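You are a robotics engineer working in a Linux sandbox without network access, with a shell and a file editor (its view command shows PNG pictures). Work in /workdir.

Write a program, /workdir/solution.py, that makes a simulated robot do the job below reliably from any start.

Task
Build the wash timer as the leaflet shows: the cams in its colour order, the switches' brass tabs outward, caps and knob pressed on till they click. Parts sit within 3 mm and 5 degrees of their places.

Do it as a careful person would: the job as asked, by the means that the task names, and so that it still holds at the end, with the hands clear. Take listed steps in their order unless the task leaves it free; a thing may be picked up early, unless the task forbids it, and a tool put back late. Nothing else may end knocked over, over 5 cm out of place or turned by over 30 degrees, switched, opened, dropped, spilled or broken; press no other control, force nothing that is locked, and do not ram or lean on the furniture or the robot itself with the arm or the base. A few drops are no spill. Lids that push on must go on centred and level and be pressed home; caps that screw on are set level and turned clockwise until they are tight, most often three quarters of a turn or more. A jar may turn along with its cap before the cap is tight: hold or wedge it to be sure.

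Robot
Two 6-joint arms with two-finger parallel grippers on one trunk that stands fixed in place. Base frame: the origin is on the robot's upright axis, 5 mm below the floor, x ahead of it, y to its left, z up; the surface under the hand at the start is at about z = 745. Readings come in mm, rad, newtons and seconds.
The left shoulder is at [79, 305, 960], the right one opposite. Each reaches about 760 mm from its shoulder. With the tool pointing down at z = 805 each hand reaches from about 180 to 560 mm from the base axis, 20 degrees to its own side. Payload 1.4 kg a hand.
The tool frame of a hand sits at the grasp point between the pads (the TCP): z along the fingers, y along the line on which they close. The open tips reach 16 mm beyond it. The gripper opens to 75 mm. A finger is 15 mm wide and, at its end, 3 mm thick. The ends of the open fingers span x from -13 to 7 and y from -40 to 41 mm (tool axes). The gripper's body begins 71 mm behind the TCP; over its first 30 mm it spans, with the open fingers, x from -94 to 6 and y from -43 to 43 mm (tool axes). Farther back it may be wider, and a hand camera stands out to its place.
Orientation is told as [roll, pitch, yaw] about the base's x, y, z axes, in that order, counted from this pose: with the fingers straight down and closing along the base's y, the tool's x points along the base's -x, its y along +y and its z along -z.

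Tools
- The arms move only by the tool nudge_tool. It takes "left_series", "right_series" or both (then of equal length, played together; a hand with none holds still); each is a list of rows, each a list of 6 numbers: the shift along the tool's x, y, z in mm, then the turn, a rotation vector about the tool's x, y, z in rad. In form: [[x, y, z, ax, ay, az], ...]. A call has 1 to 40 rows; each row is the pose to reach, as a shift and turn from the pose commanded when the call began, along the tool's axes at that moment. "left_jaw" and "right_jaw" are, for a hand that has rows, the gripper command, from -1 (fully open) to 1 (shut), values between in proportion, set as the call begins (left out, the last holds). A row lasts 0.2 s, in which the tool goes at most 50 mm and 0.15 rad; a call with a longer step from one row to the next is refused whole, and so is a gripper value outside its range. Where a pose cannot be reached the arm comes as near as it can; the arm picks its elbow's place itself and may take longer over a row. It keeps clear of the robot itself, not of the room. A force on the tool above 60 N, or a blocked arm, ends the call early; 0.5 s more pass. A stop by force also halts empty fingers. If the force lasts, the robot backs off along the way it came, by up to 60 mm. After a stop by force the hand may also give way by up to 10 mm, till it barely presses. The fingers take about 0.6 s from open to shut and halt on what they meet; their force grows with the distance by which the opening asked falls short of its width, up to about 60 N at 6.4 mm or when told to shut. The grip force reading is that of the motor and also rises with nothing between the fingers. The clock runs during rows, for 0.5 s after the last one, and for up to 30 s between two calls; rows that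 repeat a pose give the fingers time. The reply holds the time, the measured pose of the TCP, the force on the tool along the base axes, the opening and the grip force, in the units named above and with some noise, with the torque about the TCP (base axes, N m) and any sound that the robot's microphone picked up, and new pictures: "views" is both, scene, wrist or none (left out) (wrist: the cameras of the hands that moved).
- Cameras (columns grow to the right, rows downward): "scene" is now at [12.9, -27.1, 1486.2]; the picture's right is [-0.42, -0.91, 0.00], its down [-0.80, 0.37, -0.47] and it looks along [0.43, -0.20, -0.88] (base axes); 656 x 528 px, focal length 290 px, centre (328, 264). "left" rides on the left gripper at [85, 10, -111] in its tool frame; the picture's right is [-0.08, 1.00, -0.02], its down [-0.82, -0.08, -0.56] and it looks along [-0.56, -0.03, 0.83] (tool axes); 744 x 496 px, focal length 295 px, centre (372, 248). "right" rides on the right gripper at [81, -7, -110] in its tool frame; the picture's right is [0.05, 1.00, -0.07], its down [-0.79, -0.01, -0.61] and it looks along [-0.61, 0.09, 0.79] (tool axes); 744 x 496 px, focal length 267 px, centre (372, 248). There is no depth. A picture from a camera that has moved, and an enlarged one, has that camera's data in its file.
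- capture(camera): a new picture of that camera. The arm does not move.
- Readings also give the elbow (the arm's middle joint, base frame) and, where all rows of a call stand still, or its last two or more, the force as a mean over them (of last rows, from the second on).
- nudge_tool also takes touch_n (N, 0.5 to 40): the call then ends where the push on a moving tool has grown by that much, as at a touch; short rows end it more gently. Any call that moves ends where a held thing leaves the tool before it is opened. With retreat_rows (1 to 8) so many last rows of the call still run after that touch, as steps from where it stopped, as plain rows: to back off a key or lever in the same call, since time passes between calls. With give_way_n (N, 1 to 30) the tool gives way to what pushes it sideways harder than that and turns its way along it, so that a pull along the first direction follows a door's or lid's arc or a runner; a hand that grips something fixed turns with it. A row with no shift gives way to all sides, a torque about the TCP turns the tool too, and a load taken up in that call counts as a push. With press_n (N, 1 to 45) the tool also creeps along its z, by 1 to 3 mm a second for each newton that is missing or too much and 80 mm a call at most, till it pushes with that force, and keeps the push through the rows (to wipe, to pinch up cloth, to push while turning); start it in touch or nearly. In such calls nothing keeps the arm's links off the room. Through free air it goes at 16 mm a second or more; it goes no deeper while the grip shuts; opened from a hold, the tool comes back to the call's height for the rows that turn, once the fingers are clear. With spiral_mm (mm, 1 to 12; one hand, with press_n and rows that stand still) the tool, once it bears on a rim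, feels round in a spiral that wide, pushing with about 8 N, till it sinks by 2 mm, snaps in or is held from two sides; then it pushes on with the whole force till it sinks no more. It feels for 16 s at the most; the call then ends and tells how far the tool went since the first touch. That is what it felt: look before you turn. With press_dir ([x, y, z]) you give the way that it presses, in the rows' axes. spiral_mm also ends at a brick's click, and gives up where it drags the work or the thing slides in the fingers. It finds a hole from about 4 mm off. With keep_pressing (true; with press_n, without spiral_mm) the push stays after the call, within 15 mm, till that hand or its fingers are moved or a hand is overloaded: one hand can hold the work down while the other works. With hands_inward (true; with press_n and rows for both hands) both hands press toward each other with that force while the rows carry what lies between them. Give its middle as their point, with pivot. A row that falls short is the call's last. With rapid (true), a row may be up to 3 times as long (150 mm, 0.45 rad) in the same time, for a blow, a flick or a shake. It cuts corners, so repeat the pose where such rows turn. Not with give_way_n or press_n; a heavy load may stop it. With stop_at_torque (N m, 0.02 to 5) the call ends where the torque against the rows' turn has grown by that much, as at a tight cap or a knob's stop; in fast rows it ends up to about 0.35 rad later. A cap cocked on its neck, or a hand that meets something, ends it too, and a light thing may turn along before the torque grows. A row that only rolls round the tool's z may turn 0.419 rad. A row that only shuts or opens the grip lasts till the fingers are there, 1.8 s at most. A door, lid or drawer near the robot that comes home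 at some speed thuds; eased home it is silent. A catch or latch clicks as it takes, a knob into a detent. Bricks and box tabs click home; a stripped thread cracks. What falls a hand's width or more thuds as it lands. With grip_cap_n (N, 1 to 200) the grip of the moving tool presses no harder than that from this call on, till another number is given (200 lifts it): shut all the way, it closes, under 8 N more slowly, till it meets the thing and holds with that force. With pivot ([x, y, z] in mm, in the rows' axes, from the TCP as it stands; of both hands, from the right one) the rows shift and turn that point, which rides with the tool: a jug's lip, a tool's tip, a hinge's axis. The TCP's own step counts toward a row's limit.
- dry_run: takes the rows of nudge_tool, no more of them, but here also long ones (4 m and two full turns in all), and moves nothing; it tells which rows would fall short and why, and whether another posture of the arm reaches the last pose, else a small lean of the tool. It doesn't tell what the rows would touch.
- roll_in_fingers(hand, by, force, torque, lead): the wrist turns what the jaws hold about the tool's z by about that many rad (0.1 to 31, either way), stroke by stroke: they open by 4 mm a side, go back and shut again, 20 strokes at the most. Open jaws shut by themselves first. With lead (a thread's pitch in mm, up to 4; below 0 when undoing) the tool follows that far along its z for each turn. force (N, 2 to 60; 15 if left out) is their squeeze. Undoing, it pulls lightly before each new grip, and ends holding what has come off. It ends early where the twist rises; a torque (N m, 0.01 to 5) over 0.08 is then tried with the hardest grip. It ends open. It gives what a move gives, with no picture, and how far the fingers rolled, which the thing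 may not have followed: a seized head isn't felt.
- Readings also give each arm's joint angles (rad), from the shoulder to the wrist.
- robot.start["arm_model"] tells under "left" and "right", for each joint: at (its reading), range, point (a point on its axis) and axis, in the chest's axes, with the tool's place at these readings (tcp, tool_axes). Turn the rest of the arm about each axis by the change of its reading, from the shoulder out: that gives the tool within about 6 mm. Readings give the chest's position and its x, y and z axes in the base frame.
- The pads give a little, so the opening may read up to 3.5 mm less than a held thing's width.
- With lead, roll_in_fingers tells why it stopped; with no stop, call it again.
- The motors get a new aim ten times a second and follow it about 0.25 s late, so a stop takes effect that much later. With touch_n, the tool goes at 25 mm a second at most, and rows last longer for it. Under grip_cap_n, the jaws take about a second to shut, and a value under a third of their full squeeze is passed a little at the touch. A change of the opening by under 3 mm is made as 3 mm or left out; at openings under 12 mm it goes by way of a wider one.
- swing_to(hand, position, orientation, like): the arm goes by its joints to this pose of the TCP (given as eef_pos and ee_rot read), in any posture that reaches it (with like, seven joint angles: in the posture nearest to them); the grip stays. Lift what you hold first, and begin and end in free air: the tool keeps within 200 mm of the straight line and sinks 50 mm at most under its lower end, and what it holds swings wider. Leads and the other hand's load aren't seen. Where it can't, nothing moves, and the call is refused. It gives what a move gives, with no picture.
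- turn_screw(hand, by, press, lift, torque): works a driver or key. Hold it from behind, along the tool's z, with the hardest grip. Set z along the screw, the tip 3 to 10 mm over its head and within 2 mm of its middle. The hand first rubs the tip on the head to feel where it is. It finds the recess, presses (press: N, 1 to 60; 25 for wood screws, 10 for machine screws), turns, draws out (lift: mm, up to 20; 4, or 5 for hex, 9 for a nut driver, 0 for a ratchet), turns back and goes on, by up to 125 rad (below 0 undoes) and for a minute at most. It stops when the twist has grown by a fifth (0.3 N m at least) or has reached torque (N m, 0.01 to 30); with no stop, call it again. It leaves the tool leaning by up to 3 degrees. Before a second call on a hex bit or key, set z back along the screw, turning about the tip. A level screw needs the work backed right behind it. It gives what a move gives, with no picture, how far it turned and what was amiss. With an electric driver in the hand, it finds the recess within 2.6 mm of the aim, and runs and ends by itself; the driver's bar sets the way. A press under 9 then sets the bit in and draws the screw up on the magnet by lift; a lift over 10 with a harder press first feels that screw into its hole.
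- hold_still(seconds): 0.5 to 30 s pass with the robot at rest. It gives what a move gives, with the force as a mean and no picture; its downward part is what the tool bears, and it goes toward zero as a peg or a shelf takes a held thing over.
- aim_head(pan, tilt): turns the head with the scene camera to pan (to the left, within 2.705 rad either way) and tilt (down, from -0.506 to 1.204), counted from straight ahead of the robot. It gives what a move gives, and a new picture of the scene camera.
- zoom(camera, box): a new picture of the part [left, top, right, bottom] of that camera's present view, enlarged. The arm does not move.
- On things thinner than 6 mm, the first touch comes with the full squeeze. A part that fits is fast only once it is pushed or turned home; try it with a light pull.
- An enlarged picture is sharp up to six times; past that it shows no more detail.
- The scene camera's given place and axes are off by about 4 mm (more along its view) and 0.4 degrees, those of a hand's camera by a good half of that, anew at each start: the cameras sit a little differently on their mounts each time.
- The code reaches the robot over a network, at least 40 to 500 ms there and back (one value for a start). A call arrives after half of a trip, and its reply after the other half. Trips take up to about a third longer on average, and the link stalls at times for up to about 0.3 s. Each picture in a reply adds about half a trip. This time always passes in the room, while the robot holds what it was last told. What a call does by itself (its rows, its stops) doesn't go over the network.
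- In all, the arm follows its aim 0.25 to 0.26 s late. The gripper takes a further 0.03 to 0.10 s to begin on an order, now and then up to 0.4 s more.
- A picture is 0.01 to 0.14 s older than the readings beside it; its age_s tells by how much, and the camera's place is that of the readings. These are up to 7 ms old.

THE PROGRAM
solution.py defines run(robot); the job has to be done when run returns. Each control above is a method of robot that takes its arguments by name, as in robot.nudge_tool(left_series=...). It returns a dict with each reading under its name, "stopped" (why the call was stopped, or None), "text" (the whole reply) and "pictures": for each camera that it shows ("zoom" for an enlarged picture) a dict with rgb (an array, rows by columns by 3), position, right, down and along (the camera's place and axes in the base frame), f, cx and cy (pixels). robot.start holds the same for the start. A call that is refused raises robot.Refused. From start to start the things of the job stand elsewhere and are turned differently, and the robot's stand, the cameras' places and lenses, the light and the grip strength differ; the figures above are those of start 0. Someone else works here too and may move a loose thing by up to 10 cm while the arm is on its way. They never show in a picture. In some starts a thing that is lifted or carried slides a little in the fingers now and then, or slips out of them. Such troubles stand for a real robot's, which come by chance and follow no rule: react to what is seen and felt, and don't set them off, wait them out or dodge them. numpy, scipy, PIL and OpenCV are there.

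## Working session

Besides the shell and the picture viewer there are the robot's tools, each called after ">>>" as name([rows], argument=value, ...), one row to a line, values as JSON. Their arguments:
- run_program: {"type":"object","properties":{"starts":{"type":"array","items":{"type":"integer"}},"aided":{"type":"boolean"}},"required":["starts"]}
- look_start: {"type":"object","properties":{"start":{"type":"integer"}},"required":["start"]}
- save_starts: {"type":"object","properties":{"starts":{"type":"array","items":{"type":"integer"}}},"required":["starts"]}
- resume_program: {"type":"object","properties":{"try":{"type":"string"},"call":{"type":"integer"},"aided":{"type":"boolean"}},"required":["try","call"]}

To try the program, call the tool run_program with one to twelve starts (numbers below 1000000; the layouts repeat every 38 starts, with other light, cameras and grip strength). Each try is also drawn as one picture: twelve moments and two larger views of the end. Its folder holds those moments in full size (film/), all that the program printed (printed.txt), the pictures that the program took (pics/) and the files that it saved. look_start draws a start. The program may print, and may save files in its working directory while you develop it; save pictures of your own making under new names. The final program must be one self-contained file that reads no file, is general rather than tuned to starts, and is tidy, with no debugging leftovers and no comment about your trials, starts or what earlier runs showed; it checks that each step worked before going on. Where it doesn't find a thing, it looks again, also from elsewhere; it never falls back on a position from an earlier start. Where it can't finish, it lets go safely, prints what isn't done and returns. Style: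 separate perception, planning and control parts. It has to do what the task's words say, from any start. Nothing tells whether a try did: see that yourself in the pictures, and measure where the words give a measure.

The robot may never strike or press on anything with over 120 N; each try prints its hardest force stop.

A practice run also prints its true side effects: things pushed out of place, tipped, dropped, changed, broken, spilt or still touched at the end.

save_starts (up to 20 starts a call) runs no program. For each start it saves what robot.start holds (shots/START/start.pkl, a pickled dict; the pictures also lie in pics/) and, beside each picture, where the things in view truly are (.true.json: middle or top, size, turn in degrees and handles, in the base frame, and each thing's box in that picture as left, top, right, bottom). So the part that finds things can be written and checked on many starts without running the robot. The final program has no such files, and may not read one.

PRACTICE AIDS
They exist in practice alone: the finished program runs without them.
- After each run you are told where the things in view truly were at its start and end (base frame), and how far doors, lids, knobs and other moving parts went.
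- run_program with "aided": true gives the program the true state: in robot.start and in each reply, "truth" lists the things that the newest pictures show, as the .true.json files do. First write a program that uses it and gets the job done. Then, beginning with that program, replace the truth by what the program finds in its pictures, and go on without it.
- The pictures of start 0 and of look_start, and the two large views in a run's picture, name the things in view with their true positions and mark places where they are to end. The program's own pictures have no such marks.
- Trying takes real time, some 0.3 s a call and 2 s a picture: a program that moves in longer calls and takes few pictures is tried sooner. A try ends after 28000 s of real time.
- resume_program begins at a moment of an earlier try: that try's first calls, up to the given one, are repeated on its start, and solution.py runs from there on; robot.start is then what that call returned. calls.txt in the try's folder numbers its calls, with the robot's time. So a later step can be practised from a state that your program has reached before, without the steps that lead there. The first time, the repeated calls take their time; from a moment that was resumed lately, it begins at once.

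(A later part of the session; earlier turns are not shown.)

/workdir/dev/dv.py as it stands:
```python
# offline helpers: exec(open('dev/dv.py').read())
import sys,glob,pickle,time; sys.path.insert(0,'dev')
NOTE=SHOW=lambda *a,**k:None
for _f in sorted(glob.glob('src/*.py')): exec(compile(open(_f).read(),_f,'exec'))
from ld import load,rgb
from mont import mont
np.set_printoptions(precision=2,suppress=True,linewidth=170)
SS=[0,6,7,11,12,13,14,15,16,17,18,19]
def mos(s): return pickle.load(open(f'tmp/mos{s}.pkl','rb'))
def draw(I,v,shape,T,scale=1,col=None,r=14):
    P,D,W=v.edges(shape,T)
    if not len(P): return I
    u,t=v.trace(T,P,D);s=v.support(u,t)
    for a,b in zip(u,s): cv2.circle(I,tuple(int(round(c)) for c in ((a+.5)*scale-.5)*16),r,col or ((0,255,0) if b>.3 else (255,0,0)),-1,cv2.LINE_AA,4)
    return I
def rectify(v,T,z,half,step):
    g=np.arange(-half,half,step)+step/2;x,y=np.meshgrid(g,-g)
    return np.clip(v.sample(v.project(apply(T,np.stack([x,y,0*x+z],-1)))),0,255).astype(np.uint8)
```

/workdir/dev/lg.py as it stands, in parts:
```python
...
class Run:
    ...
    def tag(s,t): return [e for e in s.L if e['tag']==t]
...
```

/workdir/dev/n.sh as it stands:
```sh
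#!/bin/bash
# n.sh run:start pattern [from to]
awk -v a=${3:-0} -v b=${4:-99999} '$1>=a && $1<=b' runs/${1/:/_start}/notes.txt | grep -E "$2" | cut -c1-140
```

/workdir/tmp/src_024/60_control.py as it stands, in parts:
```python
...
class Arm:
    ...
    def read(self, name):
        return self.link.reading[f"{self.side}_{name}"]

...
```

View /workdir/runs/024_start43/film.png

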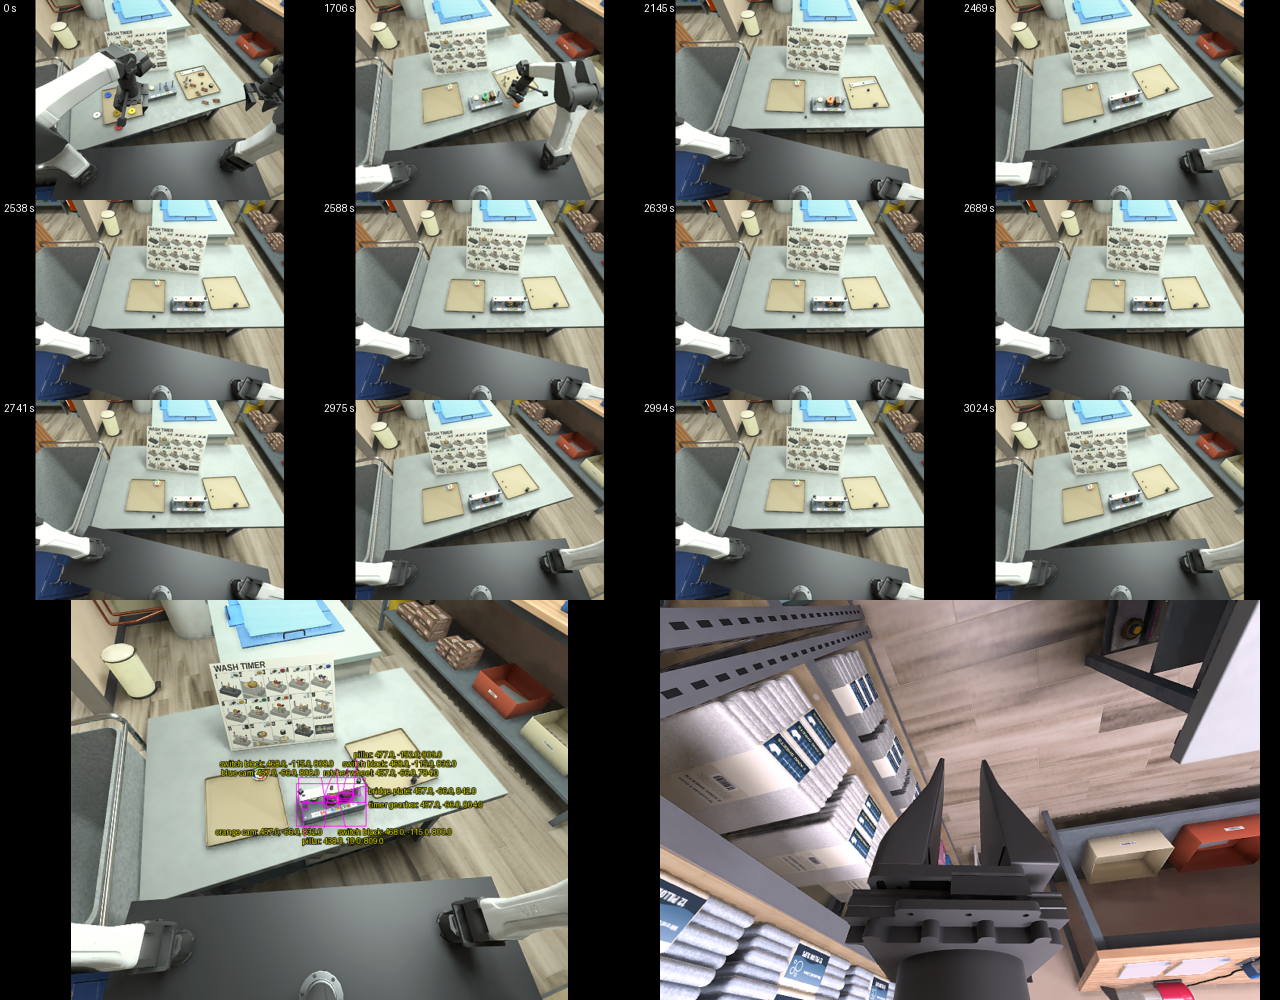

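```bash
cd /workdir && cat dev/lg.py; cat dev/cr.py; cat dev/hook.py; sed -n '536,541p' runs/024_start43/calls.txt | cut -c1-400
```

```text
exec(open('dev/dv.py').read())
import os
from PIL import Image
def NOTE(*a,**k): pass
def SHOW(*a,**k): pass
ALL=[*CAMS.values(),RATCHET,DIAL,SWITCH,BRIDGE,SPACER,CAP,KNOB];K={k.name:k for k in ALL}
STEPS=assembly_steps('red white blue yellow green orange'.split())
class Run:
    def __init__(s,name):
        s.dir=sorted(glob.glob('runs/'+name.replace(':','_start').rjust(3,'0')))[-1];s.L=pickle.load(open(s.dir+'/log.pkl','rb'))
        s.files=sorted((f for f in glob.glob(s.dir+'/pics/*.png') if not os.path.basename(f).startswith('000_')),key=lambda f:int(os.path.basename(f).split('_')[0]))
        s.shows={e['pic']:e for e in s.L if e['tag']=='show'}
    def tag(s,t): return [e for e in s.L if e['tag']==t]
    def rgb(s,n): return np.array(Image.open(s.files[n-1]).convert('RGB'))
    def view(s,n):
        e=s.shows[n];return View(dict(rgb=s.rgb(n),f=e['f'],cx=e['c'][0],cy=e['c'][1]),e['cam'],e['blockers'])
    def shape(s,n):
        e=s.shows[n];return K[e['kind']].shape if 'kind' in e else assembly_shape(STEPS[:e.get('seats',0)])
    def over(s,n,pose=None):
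        e=s.shows[n];I=draw(s.rgb(n),s.view(n),s.shape(n),e['pose'] if pose is None else pose)
        return cv2.putText(I,'%d %s %.2f'%(n,e['what'],e['score']),(5,20),0,.7,(255,0,255),2)
def model_of(r,side):
    e=[e for e in r.tag('sightings') if e['side']==side][-1]
    return ArmModel(Kinematics(side),e['mount']).fitted_to(e['sightings'])[0]
exec(open('dev/lg.py').read())
# cr.py cols run:start pics : crops round the fitted part
ims=[]
for a in sys.argv[2:]:
    if ':' in a: R=Run(a);continue
    n=int(a);e=R.shows[n];v=R.view(n);u=v.project(surroundings(K[e['kind']],e['pose'],3));c=(u.min(0)+u.max(0))/2;h=(u.max(0)-u.min(0)).max()/2;s=190/h
    I=cv2.resize(R.rgb(n),None,fx=s,fy=s,interpolation=cv2.INTER_CUBIC);I=(255*(I/255)**.6).astype(np.uint8);I=draw(I,v,R.shape(n),e['pose'],s,r=14)
    ims.append(cv2.putText(cv2.getRectSubPix(I,(380,380),tuple(c*s)),'%d %s %.2f'%(n,e['what'],e['score']),(5,20),0,.6,(255,0,255),2))
mont(ims,int(sys.argv[1]),'tmp/m.png',1)


# ---- dev only
import pickle as _pickle, time as _time, traceback as _tb
np.set_printoptions(precision=2, suppress=True, linewidth=200)
_LOG=[];_N=[0,0];_T0=_time.time();_TXT=[];_LAST={}
def _fmt(v):
    if isinstance(v,np.ndarray): return '['+' '.join('%.1f'%x if abs(x)>=10 else '%.2f'%x for x in v.ravel())+']'
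    return '%.2f'%v if isinstance(v,(float,np.floating)) else str(v)
def NOTE(tag,say=False,**k):
    _LOG.append(dict(tag=tag,n=_N[0],**{('count' if a=='n' else a):b for a,b in k.items()}))
    if say:
        _TXT.append('%d %s '%(_N[0],tag)+' '.join(f'{a}={_fmt(b)}' for a,b in k.items()))
        if tag in('trouble',): print(_TXT[-1][:110])
def SHOW(tag,view,shape,match,**k):
    NOTE('show',what=tag,pic=_N[1],cam=view.pose,f=view.focal,c=view.centre,blockers=[np.float32(b) for b in view.blockers],pose=match.pose,score=match.score,**k)
    _TXT.append('%d   (%s pic %d score %.2f)'%(_N[0],tag,_N[1],match.score))
class _Proxy:
    def __init__(s,r): s._r=r;s.start=r.start;s.Refused=r.Refused
    def __getattr__(s,name):
        def f(**k):
            _N[0]+=1;r=getattr(s._r,name)(**k);_N[1]+=len(r.get('pictures') or {})
            e={a:b for a,b in r.items() if a not in('pictures','text')};e['pictures']={c:{a:b for a,b in p.items() if a!='rgb'} for c,p in (r.get('pictures') or {}).items()}
            if 'time' in r: _LAST.update(r)
            _LOG.append(dict(tag='call',n=_N[0],name=name,args={a:b for a,b in k.items() if 'series' not in a},reply=e,wall=_time.time()-_T0))
            odd=[l for l in r.get('text','').split('\n') if not l.startswith(('time','left','right','chest','head','taken')) or 'hand' in l.split(':')[0]]
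            if odd and name not in('zoom','capture'): _TXT.append('%d TEXT %s'%(_N[0],' | '.join(odd)[:300]))
            return r
        return f
_run=run
def run(robot):
    try: _run(_Proxy(robot))
    except BaseException: print(_tb.format_exc()[-700:])
    finally:
        print('calls',_N,'wall %.0f cpu %.0f sim %s'%(_time.time()-_T0,_time.process_time(),_LAST.get('time')))
        _pickle.dump(_LOG,open('log.pkl','wb'));open('notes.txt','w').write('\n'.join(_TXT)+'\n')
536 941.3 s zoom
537 943.6 s nudge_tool
538 944.9 s nudge_tool
539 946.1 s nudge_tool
540 948.8 s nudge_tool
541 949.7 s swing_to
```

```bash
cd /workdir && cat > tmp/a.py <<'EOF'
exec(open('dev/lg.py').read())
R=Run('024:43')
C={e['n']:e for e in R.tag('call')}
for e in R.tag('trouble'):
    if 'missed' in e['what']:
        n=e['n'];print(n,[(C[k]['name'][:3],C[k]['reply'].get('right_gripper_width'),C[k]['reply'].get('right_finger_force')) for k in range(n-2,n+1)], [s['pic'] for s in R.tag('show') if n-6<s['n']<n])
EOF
python3 tmp/a.py; dev/n.sh 024:43 . 529 541
```

```text
539 [('nud', 60.4, 0.1), ('nud', 46.3, 55.4), ('nud', 54.2, 0.0)] [234, 235]
563 [('nud', 60.2, 0.0), ('nud', 46.4, 54.8), ('nud', 54.5, 0.2)] [250]
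586 [('nud', 60.4, 0.1), ('nud', 46.4, 54.8), ('nud', 54.5, 0.4)] [264, 265]
609 [('nud', 60.4, 0.1), ('nud', 46.6, 54.8), ('nud', 54.4, 0.1)] [279, 280]
632 [('nud', 60.4, 0.0), ('nud', 46.4, 55.0), ('nud', 54.5, 0.3)] [294, 295]
688 [('nud', 60.4, 0.0), ('nud', 46.6, 55.1), ('nud', 54.5, 0.1)] [338, 339]
848 [('nud', 60.4, 0.0), ('nud', 46.6, 54.8), ('nud', 54.5, 0.1)] [421]
905 [('nud', 59.5, 0.0), ('nud', 46.6, 54.9), ('nud', 54.5, 0.1)] [465]
963 [('nud', 60.4, 0.1), ('nud', 46.4, 54.2), ('nud', 54.4, 0.5)] [509]
1411 [('nud', 32.0, 0.0), ('nud', 0.0, 43.1), ('nud', 8.0, 0.0)] [793]
1625 [('nud', 23.9, 0.2), ('nud', 23.9, 0.0), ('nud', 23.9, 0.0)] [917]
529   (seated pic 232 score 0.99)
529 seated kind=yellow cam score=0.99 at=[0.20 -0.35 0.19 -0.03 0.01 0.05]
529 move kind=switch side=right cost=1.86 tilt=0.00 stop=False
534   (lying pic 234 score 0.99)
534 seen d=[0.45 2.02 0.17 0.38 0.30 0.03]
536   (lying pic 235 score 1.00)
536 seen2 d=[0.49 -0.97 0.04 -0.32 -0.17 -0.09] miss=[-1.16 -0.08 -0.15 -0.50 -0.07 0.07]
537 down miss=[-0.50 0.35 1.44 -0.07 -0.03 -0.05]
539 trouble what=the fingers missed the switch
```

```bash
cd /workdir && python3 dev/cr.py 3 024:43 235 250 265 339 421 509; dev/n.sh 024:43 "move |trouble|taken|survey|tapped|seated" 690 2230 | cut -c1-130 | awk 'NR<=130'
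```

```text
706 survey g=0.89 n=10 of=11 trays=[633.7 -309.4 17.7 482.3 216.9 11.7] low=[(0.64, 'cap')]
722 survey g=0.90 n=10 of=11 trays=[633.7 -309.4 17.7 482.3 216.9 11.7] low=[(0.64, 'cap')]
736 survey g=0.90 n=10 of=11 trays=[633.7 -309.4 17.7 482.3 216.9 11.7] low=[(0.64, 'cap')]
737 move kind=switch side=right cost=3.40 tilt=37.00 stop=True
747 taken w=43.00 d=[0.49 0.18 0.56 0.11 0.13 0.22]
755 move kind=switch side=right cost=2.27 tilt=0.00 stop=False
764 taken w=43.30 d=[0.81 0.26 -1.55 -0.26 0.56 -0.40]
780 tapped kind=switch at=[0.14 -0.37 -8.84 -0.54 -0.65 -0.11] az=[1.00 -0.00]
785   (seated pic 399 score 0.96)
785 seated kind=switch score=0.96 at=[-0.37 0.37 0.51 0.20 -0.08 0.14]
787 move kind=green cam side=left cost=3.30 tilt=10.00 stop=True
796 taken w=42.50 d=[-2.09 0.00 0.07 -0.52 0.07 -3.23]
806 move kind=green cam side=right cost=1.15 tilt=18.00 stop=False
815 taken w=43.40 d=[1.23 0.18 0.14 0.10 0.40 0.02]
834 tapped kind=green cam at=[0.09 -0.37 -5.32 -0.96 -0.61 0.15] az=[0.95 -0.00]
839   (seated pic 419 score 0.99)
839 seated kind=green cam score=0.99 at=[-0.31 0.38 -0.20 -0.01 -0.04 -0.10]
839 move kind=switch side=right cost=1.43 tilt=0.00 stop=False
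848 trouble what=the fingers missed the switch
864 survey g=0.89 n=8 of=9 trays=[638.1 -309.2 17.7 487.5 218.0 10.7] low=[(0.66, 'cap')]
881 survey g=0.89 n=8 of=9 trays=[638.1 -309.2 17.7 487.5 218.0 10.7] low=[(0.66, 'cap')]
895 survey g=0.91 n=8 of=9 trays=[638.1 -309.2 17.7 487.5 218.0 10.7] low=[(0.66, 'cap')]
896 move kind=switch side=right cost=1.48 tilt=0.00 stop=False
905 trouble what=the fingers missed the switch
923 survey g=0.89 n=8 of=9 trays=[639.3 -308.6 16.7 487.5 218.0 10.7] low=[(0.73, 'cap')]
939 survey g=0.89 n=8 of=9 trays=[639.3 -308.6 16.7 487.5 218.0 10.7] low=[(0.73, 'cap')]
953 survey g=0.90 n=8 of=9 trays=[639.3 -308.6 16.7 487.5 218.0 10.7] low=[(0.73, 'cap')]
954 move kind=switch side=right cost=1.50 tilt=10.00 stop=False
963 trouble what=the fingers missed the switch
981 survey g=0.90 n=8 of=9 trays=[639.4 -308.4 17.7 487.5 218.0 10.7] low=[(0.61, 'cap')]
997 survey g=0.90 n=8 of=9 trays=[639.4 -308.4 17.7 487.5 218.0 10.7] low=[(0.61, 'cap')]
1011 survey g=0.90 n=8 of=9 trays=[639.4 -308.4 17.7 487.5 218.0 10.7] low=[(0.61, 'cap')]
1012 move kind=switch side=right cost=0.00 drag=[0.00 -13.0 8.00]
1039 survey g=0.89 n=8 of=9 trays=[639.4 -308.4 17.7 487.5 218.0 10.7] low=[(0.68, 'cap')]
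1055 survey g=0.89 n=8 of=9 trays=[639.4 -308.4 17.7 487.5 218.0 10.7] low=[(0.68, 'cap')]
1069 survey g=0.91 n=8 of=9 trays=[639.4 -308.4 17.7 487.5 218.0 10.7] low=[(0.68, 'cap')]
1070 move kind=switch side=right cost=0.04 tilt=0.00 stop=False
1078 taken w=43.30 d=[0.53 0.15 -1.61 0.03 0.96 0.09]
1093 tapped kind=switch at=[0.70 -0.33 -5.82 -0.75 -0.26 -0.05] az=[1.00 0.00]
1100   (seated pic 609 score 0.95)
1100 seated kind=switch score=0.95 at=[-0.10 0.40 1.12 -0.16 -0.46 0.10]
1100 move kind=orange cam side=right cost=2.93 tilt=32.00 stop=True
1110 taken w=42.00 d=[2.44 0.18 -1.25 0.10 0.59 0.13]
1118 move kind=orange cam side=right cost=0.02 tilt=10.00 stop=False
1128 taken w=43.40 d=[-0.23 0.17 -1.09 0.08 0.10 -0.07]
1145 tapped kind=orange cam at=[0.19 -0.35 -4.41 -0.83 -0.24 0.02] az=[0.85 -0.50]
1150   (seated pic 628 score 1.00)
1150 seated kind=orange cam score=1.00 at=[-0.06 0.08 -0.46 0.11 0.05 -0.16]
1150 move kind=pillar side=right cost=0.50 tilt=0.00 stop=False
1160 taken w=15.10 d=[-1.47 -0.44 1.55 0.77 -0.38 -0.50]
1169 tapped kind=pillar at=[0.10 -0.66 -6.91 -1.22 0.08 0.34] az=[-1.00 0.02]
1174   (seated pic 638 score 1.00)
1174 seated kind=pillar score=1.00 at=[0.11 0.56 -0.58 -0.11 -0.13 -0.19]
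1174 move kind=pillar side=right cost=2.57 tilt=26.00 stop=True
1182 taken w=15.00 d=[1.93 0.34 0.44 -0.16 0.32 0.14]
1192 move kind=pillar side=left cost=0.05 tilt=10.00 stop=False
1201 taken w=15.10 d=[0.09 -0.40 0.79 0.53 -0.21 -0.27]
1214 tapped kind=pillar at=[-0.37 -0.40 -10.7 -0.35 0.75 0.03] az=[-0.70 -0.70]
1219   (seated pic 655 score 0.97)
1219 seated kind=pillar score=0.97 at=[0.78 0.11 1.15 0.08 0.03 1.82]
1220 move kind=cap side=right cost=2.56 tilt=26.00 stop=True
1229 taken w=14.90 d=[1.23 0.21 -0.54 0.07 0.26 0.30]
1237 move kind=bridge side=right cost=0.97 drag=[88.0 0.00 8.00]
1263 survey g=0.86 n=4 of=5 trays=[640.2 -307.8 16.7 487.5 218.0 10.7] low=[(0.64, 'cap')]
1279 survey g=0.88 n=4 of=5 trays=[640.2 -307.8 16.7 487.5 218.0 10.7] low=[(0.64, 'cap')]
1293 survey g=0.87 n=4 of=5 trays=[640.2 -307.8 16.7 487.5 218.0 10.7] low=[(0.64, 'cap')]
1294 move kind=cap side=right cost=2.59 tilt=26.00 stop=True
1302 trouble what=something is in the way of the fingers
1320 survey g=0.87 n=4 of=5 trays=[640.2 -307.8 16.7 487.5 218.0 10.7] low=[(0.6, 'cap')]
1336 survey g=0.87 n=4 of=5 trays=[640.2 -307.8 16.7 487.5 218.0 10.7] low=[(0.6, 'cap')]
1350 survey g=0.87 n=4 of=5 trays=[640.2 -307.8 16.7 487.5 218.0 10.7] low=[(0.6, 'cap')]
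1351 move kind=cap side=right cost=3.01 tilt=32.00 stop=True
1353 trouble what=the cap is not where it was
1371 survey g=0.87 n=4 of=5 trays=[640.2 -307.8 16.7 487.5 218.0 10.7] low=[(0.68, 'cap')]
1387 survey g=0.87 n=4 of=5 trays=[640.2 -307.8 16.7 487.5 218.0 10.7] low=[(0.68, 'cap')]
1401 survey g=0.86 n=4 of=5 trays=[640.2 -307.8 16.7 487.5 218.0 10.7] low=[(0.68, 'cap')]
1402 move kind=cap side=right cost=3.16 tilt=32.00 stop=True
1411 trouble what=the fingers missed the cap
1429 survey g=0.87 n=4 of=5 trays=[640.2 -307.8 16.7 487.5 218.0 10.7] low=[(0.7, 'cap')]
1445 survey g=0.86 n=4 of=5 trays=[640.2 -307.8 16.7 487.5 218.0 10.7] low=[(0.7, 'cap')]
1459 survey g=0.87 n=4 of=5 trays=[640.2 -307.8 16.7 487.5 218.0 10.7] low=[(0.7, 'cap')]
1460 move kind=cap side=right cost=3.73 tilt=26.00 stop=True
1469 taken w=14.90 d=[-2.54 0.37 -3.55 0.04 -2.81 -0.23]
1477 move kind=bridge side=right cost=0.20 drag=[88.0 0.00 8.00]
1504 survey g=0.88 n=4 of=5 trays=[637.1 -309.5 16.7 487.5 218.0 10.7] low=[(0.71, 'cap')]
1520 survey g=0.85 n=4 of=5 trays=[637.1 -309.5 16.7 487.5 218.0 10.7] low=[(0.71, 'cap')]
1534 survey g=0.88 n=4 of=5 trays=[637.1 -309.5 16.7 487.5 218.0 10.7] low=[(0.71, 'cap')]
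1535 move kind=bridge side=right cost=3.10 tilt=32.00 stop=True
1544 taken w=33.50 d=[2.00 0.21 0.35 0.04 0.09 0.32]
1552 move kind=bridge side=right cost=0.04 tilt=10.00 stop=False
1561 taken w=33.70 d=[1.45 0.29 0.29 -0.05 -0.38 0.09]
1574 tapped kind=bridge at=[0.31 -1.50 -9.34 -1.59 -0.12 0.06] az=[0.98 -0.00]
1579   (seated pic 901 score 0.98)
1579 seated kind=bridge score=0.98 at=[-0.62 -0.44 -2.49 0.19 0.60 -0.07]
1579 move kind=cap side=right cost=0.02 tilt=10.00 stop=False
1590 taken w=14.90 d=[-1.77 0.12 -3.42 0.10 -0.19 -0.21]
1606 tapped kind=cap at=[0.40 -0.47 -8.94 -0.92 -0.31 -0.15] az=[-0.50 -0.85]
1615   (seated pic 915 score 0.96)
1615 seated kind=cap score=0.96 at=[0.16 -0.16 -0.04 0.14 0.07 1.52]
1617 move kind=cap side=left cost=0.02 tilt=10.00 stop=False
1625 trouble what=the fingers missed the cap
1641 survey g=0.86 n=2 of=3 trays=[637.5 -310.2 17.7 487.5 218.0 10.7] low=[(0.7, 'cap')]
1658 survey g=0.84 n=2 of=3 trays=[637.5 -310.2 17.7 487.5 218.0 10.7] low=[(0.7, 'cap')]
1672 survey g=0.85 n=2 of=3 trays=[637.5 -310.2 17.7 487.5 218.0 10.7] low=[(0.7, 'cap')]
1673 move kind=cap side=left cost=0.02 tilt=10.00 stop=False
1676 trouble what=the cap is not where it was
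1694 survey g=0.85 n=2 of=3 trays=[637.1 -309.5 16.7 487.5 218.0 10.7] low=[(0.71, 'cap')]
1710 survey g=0.84 n=2 of=3 trays=[637.1 -309.5 16.7 487.5 218.0 10.7] low=[(0.71, 'cap')]
1724 survey g=0.84 n=3 of=3 trays=[637.1 -309.5 16.7 487.5 218.0 10.7] low=[(0.65, 'knob')]
1725 move kind=cap side=right cost=0.83 tilt=10.00 stop=False
1727 trouble what=the cap is not where it was
1745 survey g=0.86 n=2 of=3 trays=[637.1 -309.5 16.7 487.5 218.0 10.7] low=[(0.67, 'cap')]
1761 survey g=0.83 n=2 of=3 trays=[637.1 -309.5 16.7 487.5 218.0 10.7] low=[(0.67, 'cap')]
1775 survey g=0.86 n=2 of=3 trays=[637.1 -309.5 16.7 487.5 218.0 10.7] low=[(0.67, 'cap')]
1776 move kind=cap side=left cost=0.03 tilt=10.00 stop=False
1780 trouble what=the cap is not where it was
1798 survey g=0.85 n=2 of=3 trays=[637.2 -310.0 16.7 487.5 217.6 10.7] low=[(0.69, 'cap')]
1814 survey g=0.85 n=2 of=3 trays=[637.2 -310.0 16.7 487.5 217.6 10.7] low=[(0.69, 'cap')]
1828 survey g=0.86 n=2 of=3 trays=[637.2 -310.0 16.7 487.5 217.6 10.7] low=[(0.69, 'cap')]
1829 move kind=cap side=left cost=0.05 tilt=10.00 stop=False
1833 trouble what=the cap is not where it was
1851 survey g=0.84 n=2 of=3 trays=[637.1 -309.5 16.7 487.5 218.0 10.7] low=[(0.67, 'cap')]
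1867 survey g=0.85 n=2 of=3 trays=[637.1 -309.5 16.7 487.5 218.0 10.7] low=[(0.67, 'cap')]
1881 survey g=0.86 n=2 of=3 trays=[637.1 -309.5 16.7 487.5 218.0 10.7] low=[(0.67, 'cap')]
1882 move kind=cap side=right cost=1.86 tilt=10.00 stop=False
1884 trouble what=the cap is not where it was
1902 survey g=0.85 n=2 of=3 trays=[637.1 -309.5 16.7 487.5 217.6 10.7] low=[(0.67, 'cap')]
1918 survey g=0.84 n=2 of=3 trays=[637.1 -309.5 16.7 487.5 217.6 10.7] low=[(0.67, 'cap')]
1932 survey g=0.85 n=2 of=3 trays=[637.1 -309.5 16.7 487.5 217.6 10.7] low=[(0.67, 'cap')]
1933 move kind=cap side=right cost=2.49 tilt=10.00 stop=False
```

View /workdir/tmp/m.png

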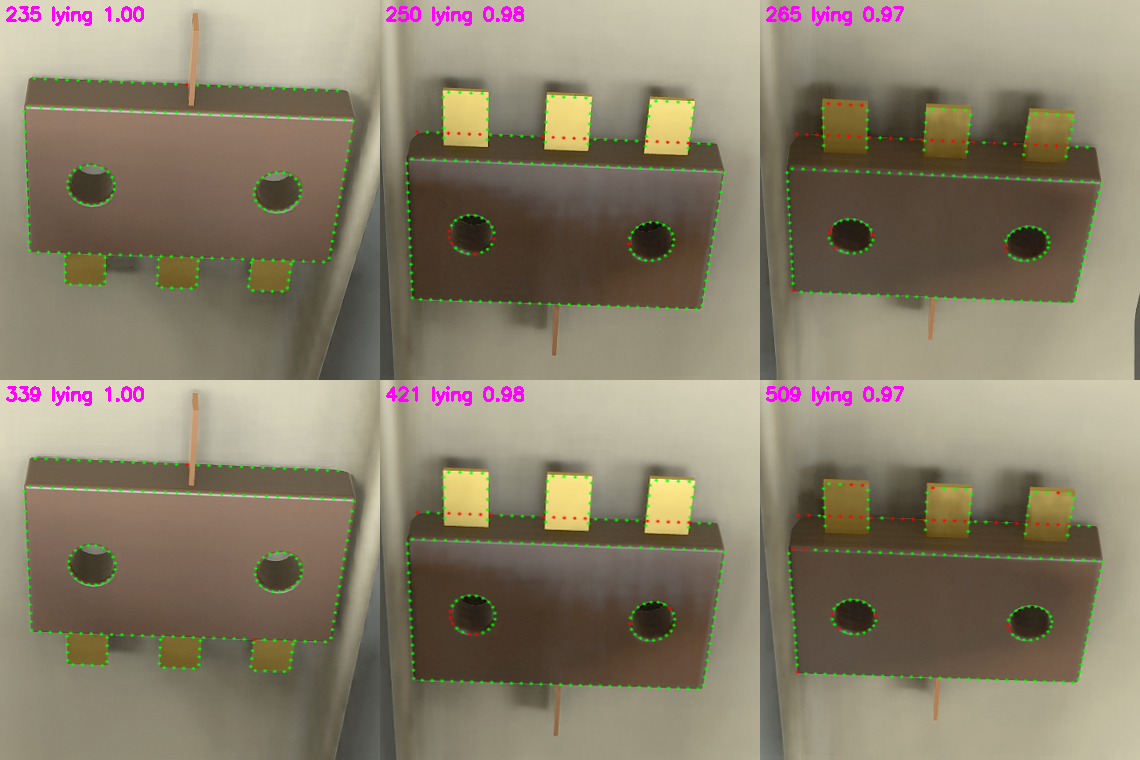

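```bash
cd /workdir; sed -n 1,400p src/50_planning.py
```

```text
# ==================================================================================================
# PLANNING
# ==================================================================================================

FULL_OPENING = 75.0
TIP = np.array([-3.5, 0.0, 16.0])                 # middle of the fingers' ends, in the tool frame
FINGER = np.array([[16, -10.5, 3, 3], [0, -24, 5, 5], [-15, -38, 6, 8], [-58, -80, 7, 24]], float)
"""Sections of a finger: z, least x, greatest x, thickness."""
TRAVEL_HEIGHT = 175.0                             # clears the gearbox
BASE_PLATE = (np.eye(4), rectangle(-120, -442, 170, 442), 905.0)      # of the robot, with a margin
TILTS = np.array([-30, -22, -12, 0, 10, 18, 26, 32, 37, 42]) * DEG
AZIMUTHS = np.arange(24) * 15 * DEG
RIM_HANDLES = [level_pose(-132, 0, 0, np.pi / 2), level_pose(-80, -128, 0), level_pose(-80, 128, 0)]


@dataclass(eq=False)
class Seat:
    """Where a part belongs on the gearbox, and the height at which it meets its shaft or posts."""

    kind: Kind
    x: float
    z: float
    entry: float
    clicks: bool = False

    @property
    def pose(self):
        return level_pose(self.x, 0, self.z)


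def assembly_steps(colours):
    """The leaflet's steps in their order."""
    seats = [Seat(RATCHET, 0, DECK, SHAFT_TOP)]
    for layer, colour in enumerate(colours):
        z = PLINTH + layer * PLATE
        seats += [Seat(SWITCH, PIN_X, z, PIN_TOP), Seat(CAMS[colour], 0, z, SHAFT_TOP)]
    top = DECK + PILLAR + PLATE
    seats += [Seat(SPACER, x, DECK, POST_TOP) for x in (POST_X, -POST_X)]
    seats += [Seat(BRIDGE, 0, DECK + PILLAR, SHAFT_TOP)]
    seats += [Seat(CAP, x, top, POST_TOP, clicks=True) for x in (POST_X, -POST_X)]
    return seats + [Seat(DIAL, 0, top, SHAFT_TOP), Seat(KNOB, 0, top + PLATE, SHAFT_TOP, True)]


class Obstacles:
    """Things in the way, each as a convex outline and the height of its top."""

    def __init__(self, blocks):
        """A block is a pose, an outline in its frame and the top in its frame."""
        self.normals, self.offsets, self.tops = [], [], []
        for pose, outline, top in blocks:
            corners = apply(pose, at_height(outline, top))
            normals = polar(1, yaw_of(pose) + np.arange(12) * np.pi / 6)
            self.normals.append(normals)
            self.offsets.append((corners[:, :2] @ normals.T).max(0))
            self.tops.append(corners[:, 2].max())
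        self.normals, self.offsets = np.array(self.normals), np.array(self.offsets)
        self.tops = np.array(self.tops)

    def distances(self, points, which=slice(None)):
        """Per obstacle and point, the distance as seen from above."""
        return (self.normals[which] @ points[:, :2].T - self.offsets[which, :, None]).max(1)

    def gaps(self, points, radii=0.0):
        """Per obstacle, how far it is from the nearest of some spheres; 20 stands for far."""
        near = (self.tops > points[:, 2].min() - 20) & (self.distances(points[:1])[:, 0] < 230)
        apart = np.maximum(self.distances(points, near), points[:, 2] - self.tops[near, None])
        gaps = np.full(len(near), 20.0)
        gaps[near] = (apart - radii).min(1, initial=20.0)
        return gaps


@dataclass
class World:
    """What is known of the table and the things on it."""

    gearbox: np.ndarray
    leaflet: np.ndarray
    trays: list = field(default_factory=list)
    loose: list = field(default_factory=list)
    fitted: list = field(default_factory=list)
    reserved: list = field(default_factory=list)  # outlines within which nothing is set down
    known_table: np.ndarray = None                # outline of what has been seen to bear things

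    @property
    def table(self):
        return self.gearbox[2, 3]

    def tray_outlines(self):
        return [footprint(TRAY, tray) for tray in self.trays]

    def parts_in(self, tray):
        return [part for part in self.loose if distance_to(footprint(TRAY, tray), part.place) < 0]

    def floor(self, point):
        in_tray = any(distance_to(outline, point) < 0 for outline in self.tray_outlines())
        return self.table + TRAY_FLOOR * in_tray

    def take_in(self, view, gearbox, missing, found):
        """Notes where gearbox and trays are in a view. Gives those of the missing parts it shows."""
        self.gearbox = level_pose(*gearbox[:2, 3], self.table, yaw_of(gearbox))
        trays = find_trays(view, self.table, yaw_of(self.leaflet) + np.pi / 2)
        if len(trays) >= len(self.trays) + bool(found):
            self.trays = sorted(trays, key=lambda tray: tray[1, 3])
        taken = [footprint(GEARBOX, gearbox), *(footprint(part.kind, part.pose) for part in found)]
        return find_parts(view, missing, WORK_AREA, self.table, view.colour(ring(gearbox, 125, 0)), taken)

    def set_loose(self, parts):
        self.loose, self.reserved = parts, []
        for part in parts:
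            part.pose = level_pose(*part.place[:2], self.floor(part.place), yaw_of(part.pose))
        if self.known_table is None:
            self.known_table = outline_of(np.vstack([
                footprint(GEARBOX, self.gearbox), *self.tray_outlines(),
                *(footprint(part.kind, part.pose) for part in parts)]))

    def pegs(self):
        return [(tray, peg, TRAY_RIM + 1) for tray in self.trays[:1] for peg in TRAY_PEGS]

    def obstacles(self, without=(), seat=None):
        """Everything but the given parts and the shaft, pins or post of a seat; loose parts first."""
        things = [(part.kind, part.pose) for part in self.loose if part not in without]
        things += [(each.kind, self.gearbox @ each.pose) for each in self.fitted]
        blocks = [(pose, footprint(kind, np.eye(4)), kind.height) for kind, pose in things]
        blocks += [(self.gearbox, prism.outline, prism.z1 + 1) for prism in GEARBOX.shape
                   if prism.planes is not None and not (
                       seat and prism.z1 > 60 and abs(prism.outline[:, 0].mean() - seat.x) < 1)]
        sides = np.stack([RIM.outline, np.roll(RIM.outline, 1, 0)], 1)
        blocks += [(tray, np.vstack([1.015 * side, 0.985 * side]), TRAY_RIM)
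                   for tray in self.trays for side in sides] + self.pegs()
        blocks += [(levelled(self.leaflet), rectangle(-220, back - 10, 220, 200),
                    (back + 25) * np.tan(LEAFLET_LEAN)) for back in range(0, 150, 25)]
        return Obstacles([*blocks, BASE_PLATE])


def hand_solids(opening):
    """Corners of the convex pieces of the hand, in the tool frame."""
    pieces = [[[x, y, z] for x in (-95, 8) for y in (-80, 80) for z in (-58, -200)]]
    for sign in (-1, 1):
        for sections in zip(FINGER + [1.5, 0, 0, 0], FINGER[1:]):
            pieces.append([[x, sign * (opening / 2 + y), z] for z, x0, x1, thick in sections
                           for x in (x0 - 1.5, x1 + 1.5) for y in (-1, 1.5 * thick + 1)])
    return np.array(pieces)


def hand_spheres():
    """Small spheres that cover the shut hand: centres, radii, and the way each moves on opening."""
    spheres = []
    for z in (16, 13, 10, 6, 2, -3, -9, -16, -24, -34, -46):
        x0, x1, thick = (np.interp(-z, -FINGER[:, 0], FINGER[:, k]) for k in (1, 2, 3))
        x0 -= np.interp(-z, [-16, 3], [2, 15])    # the backs of the fingers need more room
        spheres += [[x, sign * y, z, (16 - z) / 15, sign] for x in np.linspace(x0, x1, 7)
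                    for y in (0, thick) for sign in (-1, 1)]
    spheres += [[x, y, -80, 9, 0] for x in np.linspace(-88, 0, 6) for y in np.linspace(-60, 60, 7)]
    spheres += [[x, 0, -118, 12, 0] for x in (0, 20, 40, 60)]
    spheres += [[x, y, z, 6, 0] for x, z in ((80, -112), (98, -100), (111, -115), (98, -132))
                for y in (-20, 0, 20)]
    spheres += [[-44, 0, z, 42, 0] for z in (-135, -170, -210)]
    spheres = np.array(spheres, float)
    return spheres[:, :3], spheres[:, 3], np.outer(spheres[:, 4], [0, 0.5, 0])


HAND_CENTRES, HAND_RADII, HAND_OPENS = hand_spheres()


def hand_gaps(obstacles, tool, opening):
    return obstacles.gaps(apply(tool, HAND_CENTRES + HAND_OPENS * opening), HAND_RADII)


def hand_clearance(obstacles, tool, opening):
    return hand_gaps(obstacles, tool, opening).min()


def tool_pose(spot, azimuth, tilt):
    """The fingers' ends at a spot, pointing down and by tilt towards the azimuth."""
    rotation = rot_z(azimuth) @ rot_y(np.pi - tilt)
    bite = TIP + [min(5.5, 9 * tilt), 0, 0]       # tilted fingers bite with their low corner
    lowest = min((rotation @ [x, 0, TIP[2]])[2] for x in FINGER[0, 1:3])
    return make_pose(rotation, np.asarray(spot, float) - [*(rotation @ bite)[:2], lowest])


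def grip_of(kind, azimuth):
    """The height at which the fingers' ends take a thing from this azimuth, and its width."""
    if kind in (SWITCH, BRIDGE, TRAY) and abs(wrap(azimuth, np.pi)) > DEG:
        return None
    return {SWITCH: (0, 44), BRIDGE: (0, 34), RATCHET: (0, 50), DIAL: (0, 56), SPACER: (34, 16),
            CAP: (2.5, 16), KNOB: (4, 30), GEARBOX: (0, 10), TRAY: (6, 4)}.get(kind, (0, 46))


@dataclass
class Grasp:
    side: str
    kind: Kind
    tilt: float
    azimuth: float                                # in the part's frame

    @property
    def pose(self):
        """The tool in the part's frame."""
        return tool_pose(UP * self.height, self.azimuth, self.tilt)

    @property
    def height(self):
        return grip_of(self.kind, self.azimuth)[0]

    @property
    def width(self):
        return grip_of(self.kind, self.azimuth)[1]

    @property
    def opening(self):
        return self.width + 8

    def likeness(self):
        """By side, tilt and azimuth: how like this one each grasp is, from 0 to 1."""
        apart = np.hypot(2 * (TILTS[:, None] - self.tilt), wrap(AZIMUTHS - self.azimuth))
        return np.array([(side == self.side) * np.exp(-(apart / 0.5) ** 2) for side in SIDES])


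def posture_cost(model, tool):
    """Infinite where an arm cannot take a pose, and high where it barely can."""
    margin = model.margin(tool)
    return np.inf if margin < 4 * DEG else max(0.0, 1 - margin / (20 * DEG)) ** 2


def grasp_costs(models, kind, pose, obstacles, rise=0.0):
    """Cost of each grasp (by side, tilt and azimuth) of a part at a pose and up to rise above."""
    costs = np.full((len(SIDES), len(TILTS), len(AZIMUTHS)), np.inf)
    for (row, column), _ in np.ndenumerate(costs[0]):
        if grip_of(kind, AZIMUTHS[column]):
            grasp = Grasp("", kind, TILTS[row], AZIMUTHS[column])
            tool = pose @ grasp.pose
            reach = [max(posture_cost(models[side], raised(tool, z)) for z in {0, rise})
                     for side in SIDES]
            if min(reach) < np.inf:
                room = hand_clearance(obstacles, raised(tool, 3), grasp.opening)
                cramp = np.inf if room < -1 else max(0.0, 1 - room / 4) ** 2 * 2
                costs[:, row, column] = np.array(reach) + cramp + 2 * (grasp.tilt - 0.1) ** 2
    return costs


def fitting_costs(models, world, seat, without=()):
    """Cost of each grasp for putting a part on its seat, which a steep tilt makes harder."""
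    steep = np.maximum(0, np.abs(TILTS[:, None] / DEG - 5) - 5) ** 2 / 70
    return steep + grasp_costs(models, seat.kind, world.gearbox @ seat.pose,
                               world.obstacles(without, seat), seat.entry - seat.z + 10)


def grasp_at(kind, costs):
    side, row, column = np.unravel_index(costs.argmin(), costs.shape)
    return Grasp(SIDES[side], kind, TILTS[row], AZIMUTHS[column])


def by_turn(costs):
    """Costs of grasps for each of the turns of the part that the azimuths give."""
    return np.stack([np.roll(costs, -turn, -1) for turn in range(len(AZIMUTHS))])


@cache
def rim_of(kind):
    """Points round the foot of a part."""
    return at_height(along_outline(footprint(kind, np.eye(4)), 6)[0], 1)


def remoteness(points, side):
    """How far points on the table are from the distance at which an arm works best."""
    return np.abs(length(points - SHOULDERS[side][:2]) - 360)


def free_spots(world, part, obstacles, count=4):
    """Places to set a part down for either arm or for both, with the turns in which it fits."""
    grid = np.stack(np.meshgrid(*(np.arange(*limits, 15) for limits in WORK_AREA.T)), -1)
    grid = grid[distance_to(world.known_table, grid) < -25]
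    room = np.min([*obstacles.distances(grid), *(distance_to(area, grid) for area in world.reserved)],
                  0) - grip_of(part.kind, 0)[1] / 2
    grid, room = grid[room > 14], room[room > 14]
    left, right = (remoteness(grid, side) for side in SIDES)
    rim = rim_of(part.kind)[:, :2]
    spots = []
    for effort in (np.maximum(left, right), left + right / 3, right + left / 3):
        wanted = len(spots) + count
        for spot in grid[np.argsort(effort + 4 * np.maximum(0, 30 - room))]:
            if len(spots) < wanted and all(length(spot - pose[:2, 3]) > 45 for pose, _ in spots):
                rims = [spot + rim @ rot_z(turn)[:2, :2].T for turn in AZIMUTHS]
                fits = [obstacles.distances(each).min() > 9
                        and distance_to(world.known_table, each).max() < 10 for each in rims]
                if any(fits):
                    spots.append((level_pose(*spot, world.floor(spot)), np.array(fits)))
    return spots


def resting_place(models, world, held):
    """A free place at which a hand can set down what it holds."""
    obstacles, grasp = world.obstacles([held.part]), held.grasp
    poses = [spot @ level_pose(0, 0, 0, turn)
             for spot, fits in free_spots(world, held.part, obstacles) for turn in AZIMUTHS[fits]]

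    def cost(pose):
        tool = pose @ invert(held.pose)
        return (posture_cost(models[grasp.side], tool)
                + max(0, 4 - hand_clearance(obstacles, raised(tool, 3), grasp.opening)))

    return min([*poses, held.part.pose], key=cost)


@dataclass
class Move:
    """Take a part with a grasp, and fit it in a turn or else set it down at a stopover."""

    cost: float
    part: Part
    grasp: Grasp
    turn: float = 0.0
    stopover: np.ndarray = None

    @property
    def side(self):
        return self.grasp.side


class Routes:
    """The cheapest ways of one kind of part to its seat, with stopovers to change grip or hand."""

    STOPOVER_COST = 2.0

    def __init__(self, models, world, part, seat, penalties):
        self.models, self.world, self.part, self.kind = models, world, part, part.kind
        self.obstacles = world.obstacles([part])
        self.taking = grasp_costs(models, self.kind, part.pose, self.obstacles) + penalties
        self.fitting = by_turn(fitting_costs(models, world, seat, [part]))
        self.fitting[np.abs(wrap(AZIMUTHS, self.kind.period or AZIMUTHS[1])) > DEG] = np.inf
        self.spots, self.setting_down = [], np.full((1, *self.fitting.shape), np.inf)

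    def add_stopovers(self):
        self.spots = free_spots(self.world, self.part, self.obstacles)
        if not self.spots:
            return
        stand_in = CAMS["red"] if self.kind in (SWITCH, BRIDGE) else self.kind
        there = np.stack([by_turn(grasp_costs(self.models, stand_in, pose, self.obstacles))
                          for pose, _ in self.spots])
        there[~np.stack([fits for _, fits in self.spots])] = np.inf
        there[..., [not grip_of(self.kind, azimuth) for azimuth in AZIMUTHS]] = np.inf
        for _ in range(3):
            onward = (2 * there + self.from_hand()).min((2, 3, 4), keepdims=True)
            self.setting_down = there + onward + self.STOPOVER_COST

    def from_hand(self):
        return np.minimum(self.fitting.min(0), self.setting_down.min((0, 1)))

    def first_move(self, aside=False):
        """The first move on the cheapest way; with aside, on one that begins with a stopover."""
        at_best = self.taking.min() + self.fitting.min() + self.STOPOVER_COST
        if aside or (self.taking + self.from_hand()).min() > at_best:
            self.add_stopovers()
        if aside:
            self.fitting[:] = np.inf
        costs = self.taking + self.from_hand()
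        choice = (..., *np.unravel_index(costs.argmin(), costs.shape))
        fitting, setting_down = self.fitting[choice], self.setting_down[choice]
        move = Move(costs.min(), self.part, grasp_at(self.kind, costs), AZIMUTHS[fitting.argmin()])
        if setting_down.min() < fitting.min():
            spot, turn = np.unravel_index(setting_down.argmin(), setting_down.shape)
            move.stopover = self.spots[spot][0] @ level_pose(0, 0, 0, AZIMUTHS[turn])
        return move


@dataclass
class Drag:
    """Press the shut fingers on a flat part and pull it along, to bring it within reach."""

    cost: float
    part: Part
    side: str
    rotation: np.ndarray                          # of the tool
    handle: np.ndarray                            # where the fingers press, in the part's frame
    way: np.ndarray = None

    def tool(self, pose):
        """The tool's pose when the low corner of the fingers is on the part at this pose."""
        corners = at_height(rectangle(FINGER[0, 1], -3, FINGER[0, 2], 3), TIP[2]) @ self.rotation.T
        low = corners[corners[:, 2] < corners[:, 2].min() + 1].mean(0)
        return make_pose(self.rotation, apply(pose, self.handle) - low)

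    def trail(self, pose, way):
        """The part's poses every 5 mm of the way: it trails behind the fingers."""
        gyration = 0.9 * length(footprint(self.part.kind, np.eye(4))).mean()
        poses, step = [pose], 5 * unit(way)
        for _ in range(round(length(way) / 5)):
            lever = (poses[-1][:3, :3] @ self.handle) * [1, 1, 0]
            turn = np.cross(lever, step) / (gyration**2 + lever @ lever)
            poses.append(shifted(turned(poses[-1], turn, apply(poses[-1], self.handle)), step))
        return poses


def drag_starts(models, part, obstacles):
    """For each arm and each of a flat part's holes, or its near rim, the best way to press on it."""
    for side, model in models.items():
        outward = unit((part.place - SHOULDERS[side]) * [1, 1, 0])
        near_rim = -(grip_of(part.kind, 0)[1] / 2 - 11) * (outward @ part.pose[:3, :3])[:2]
```

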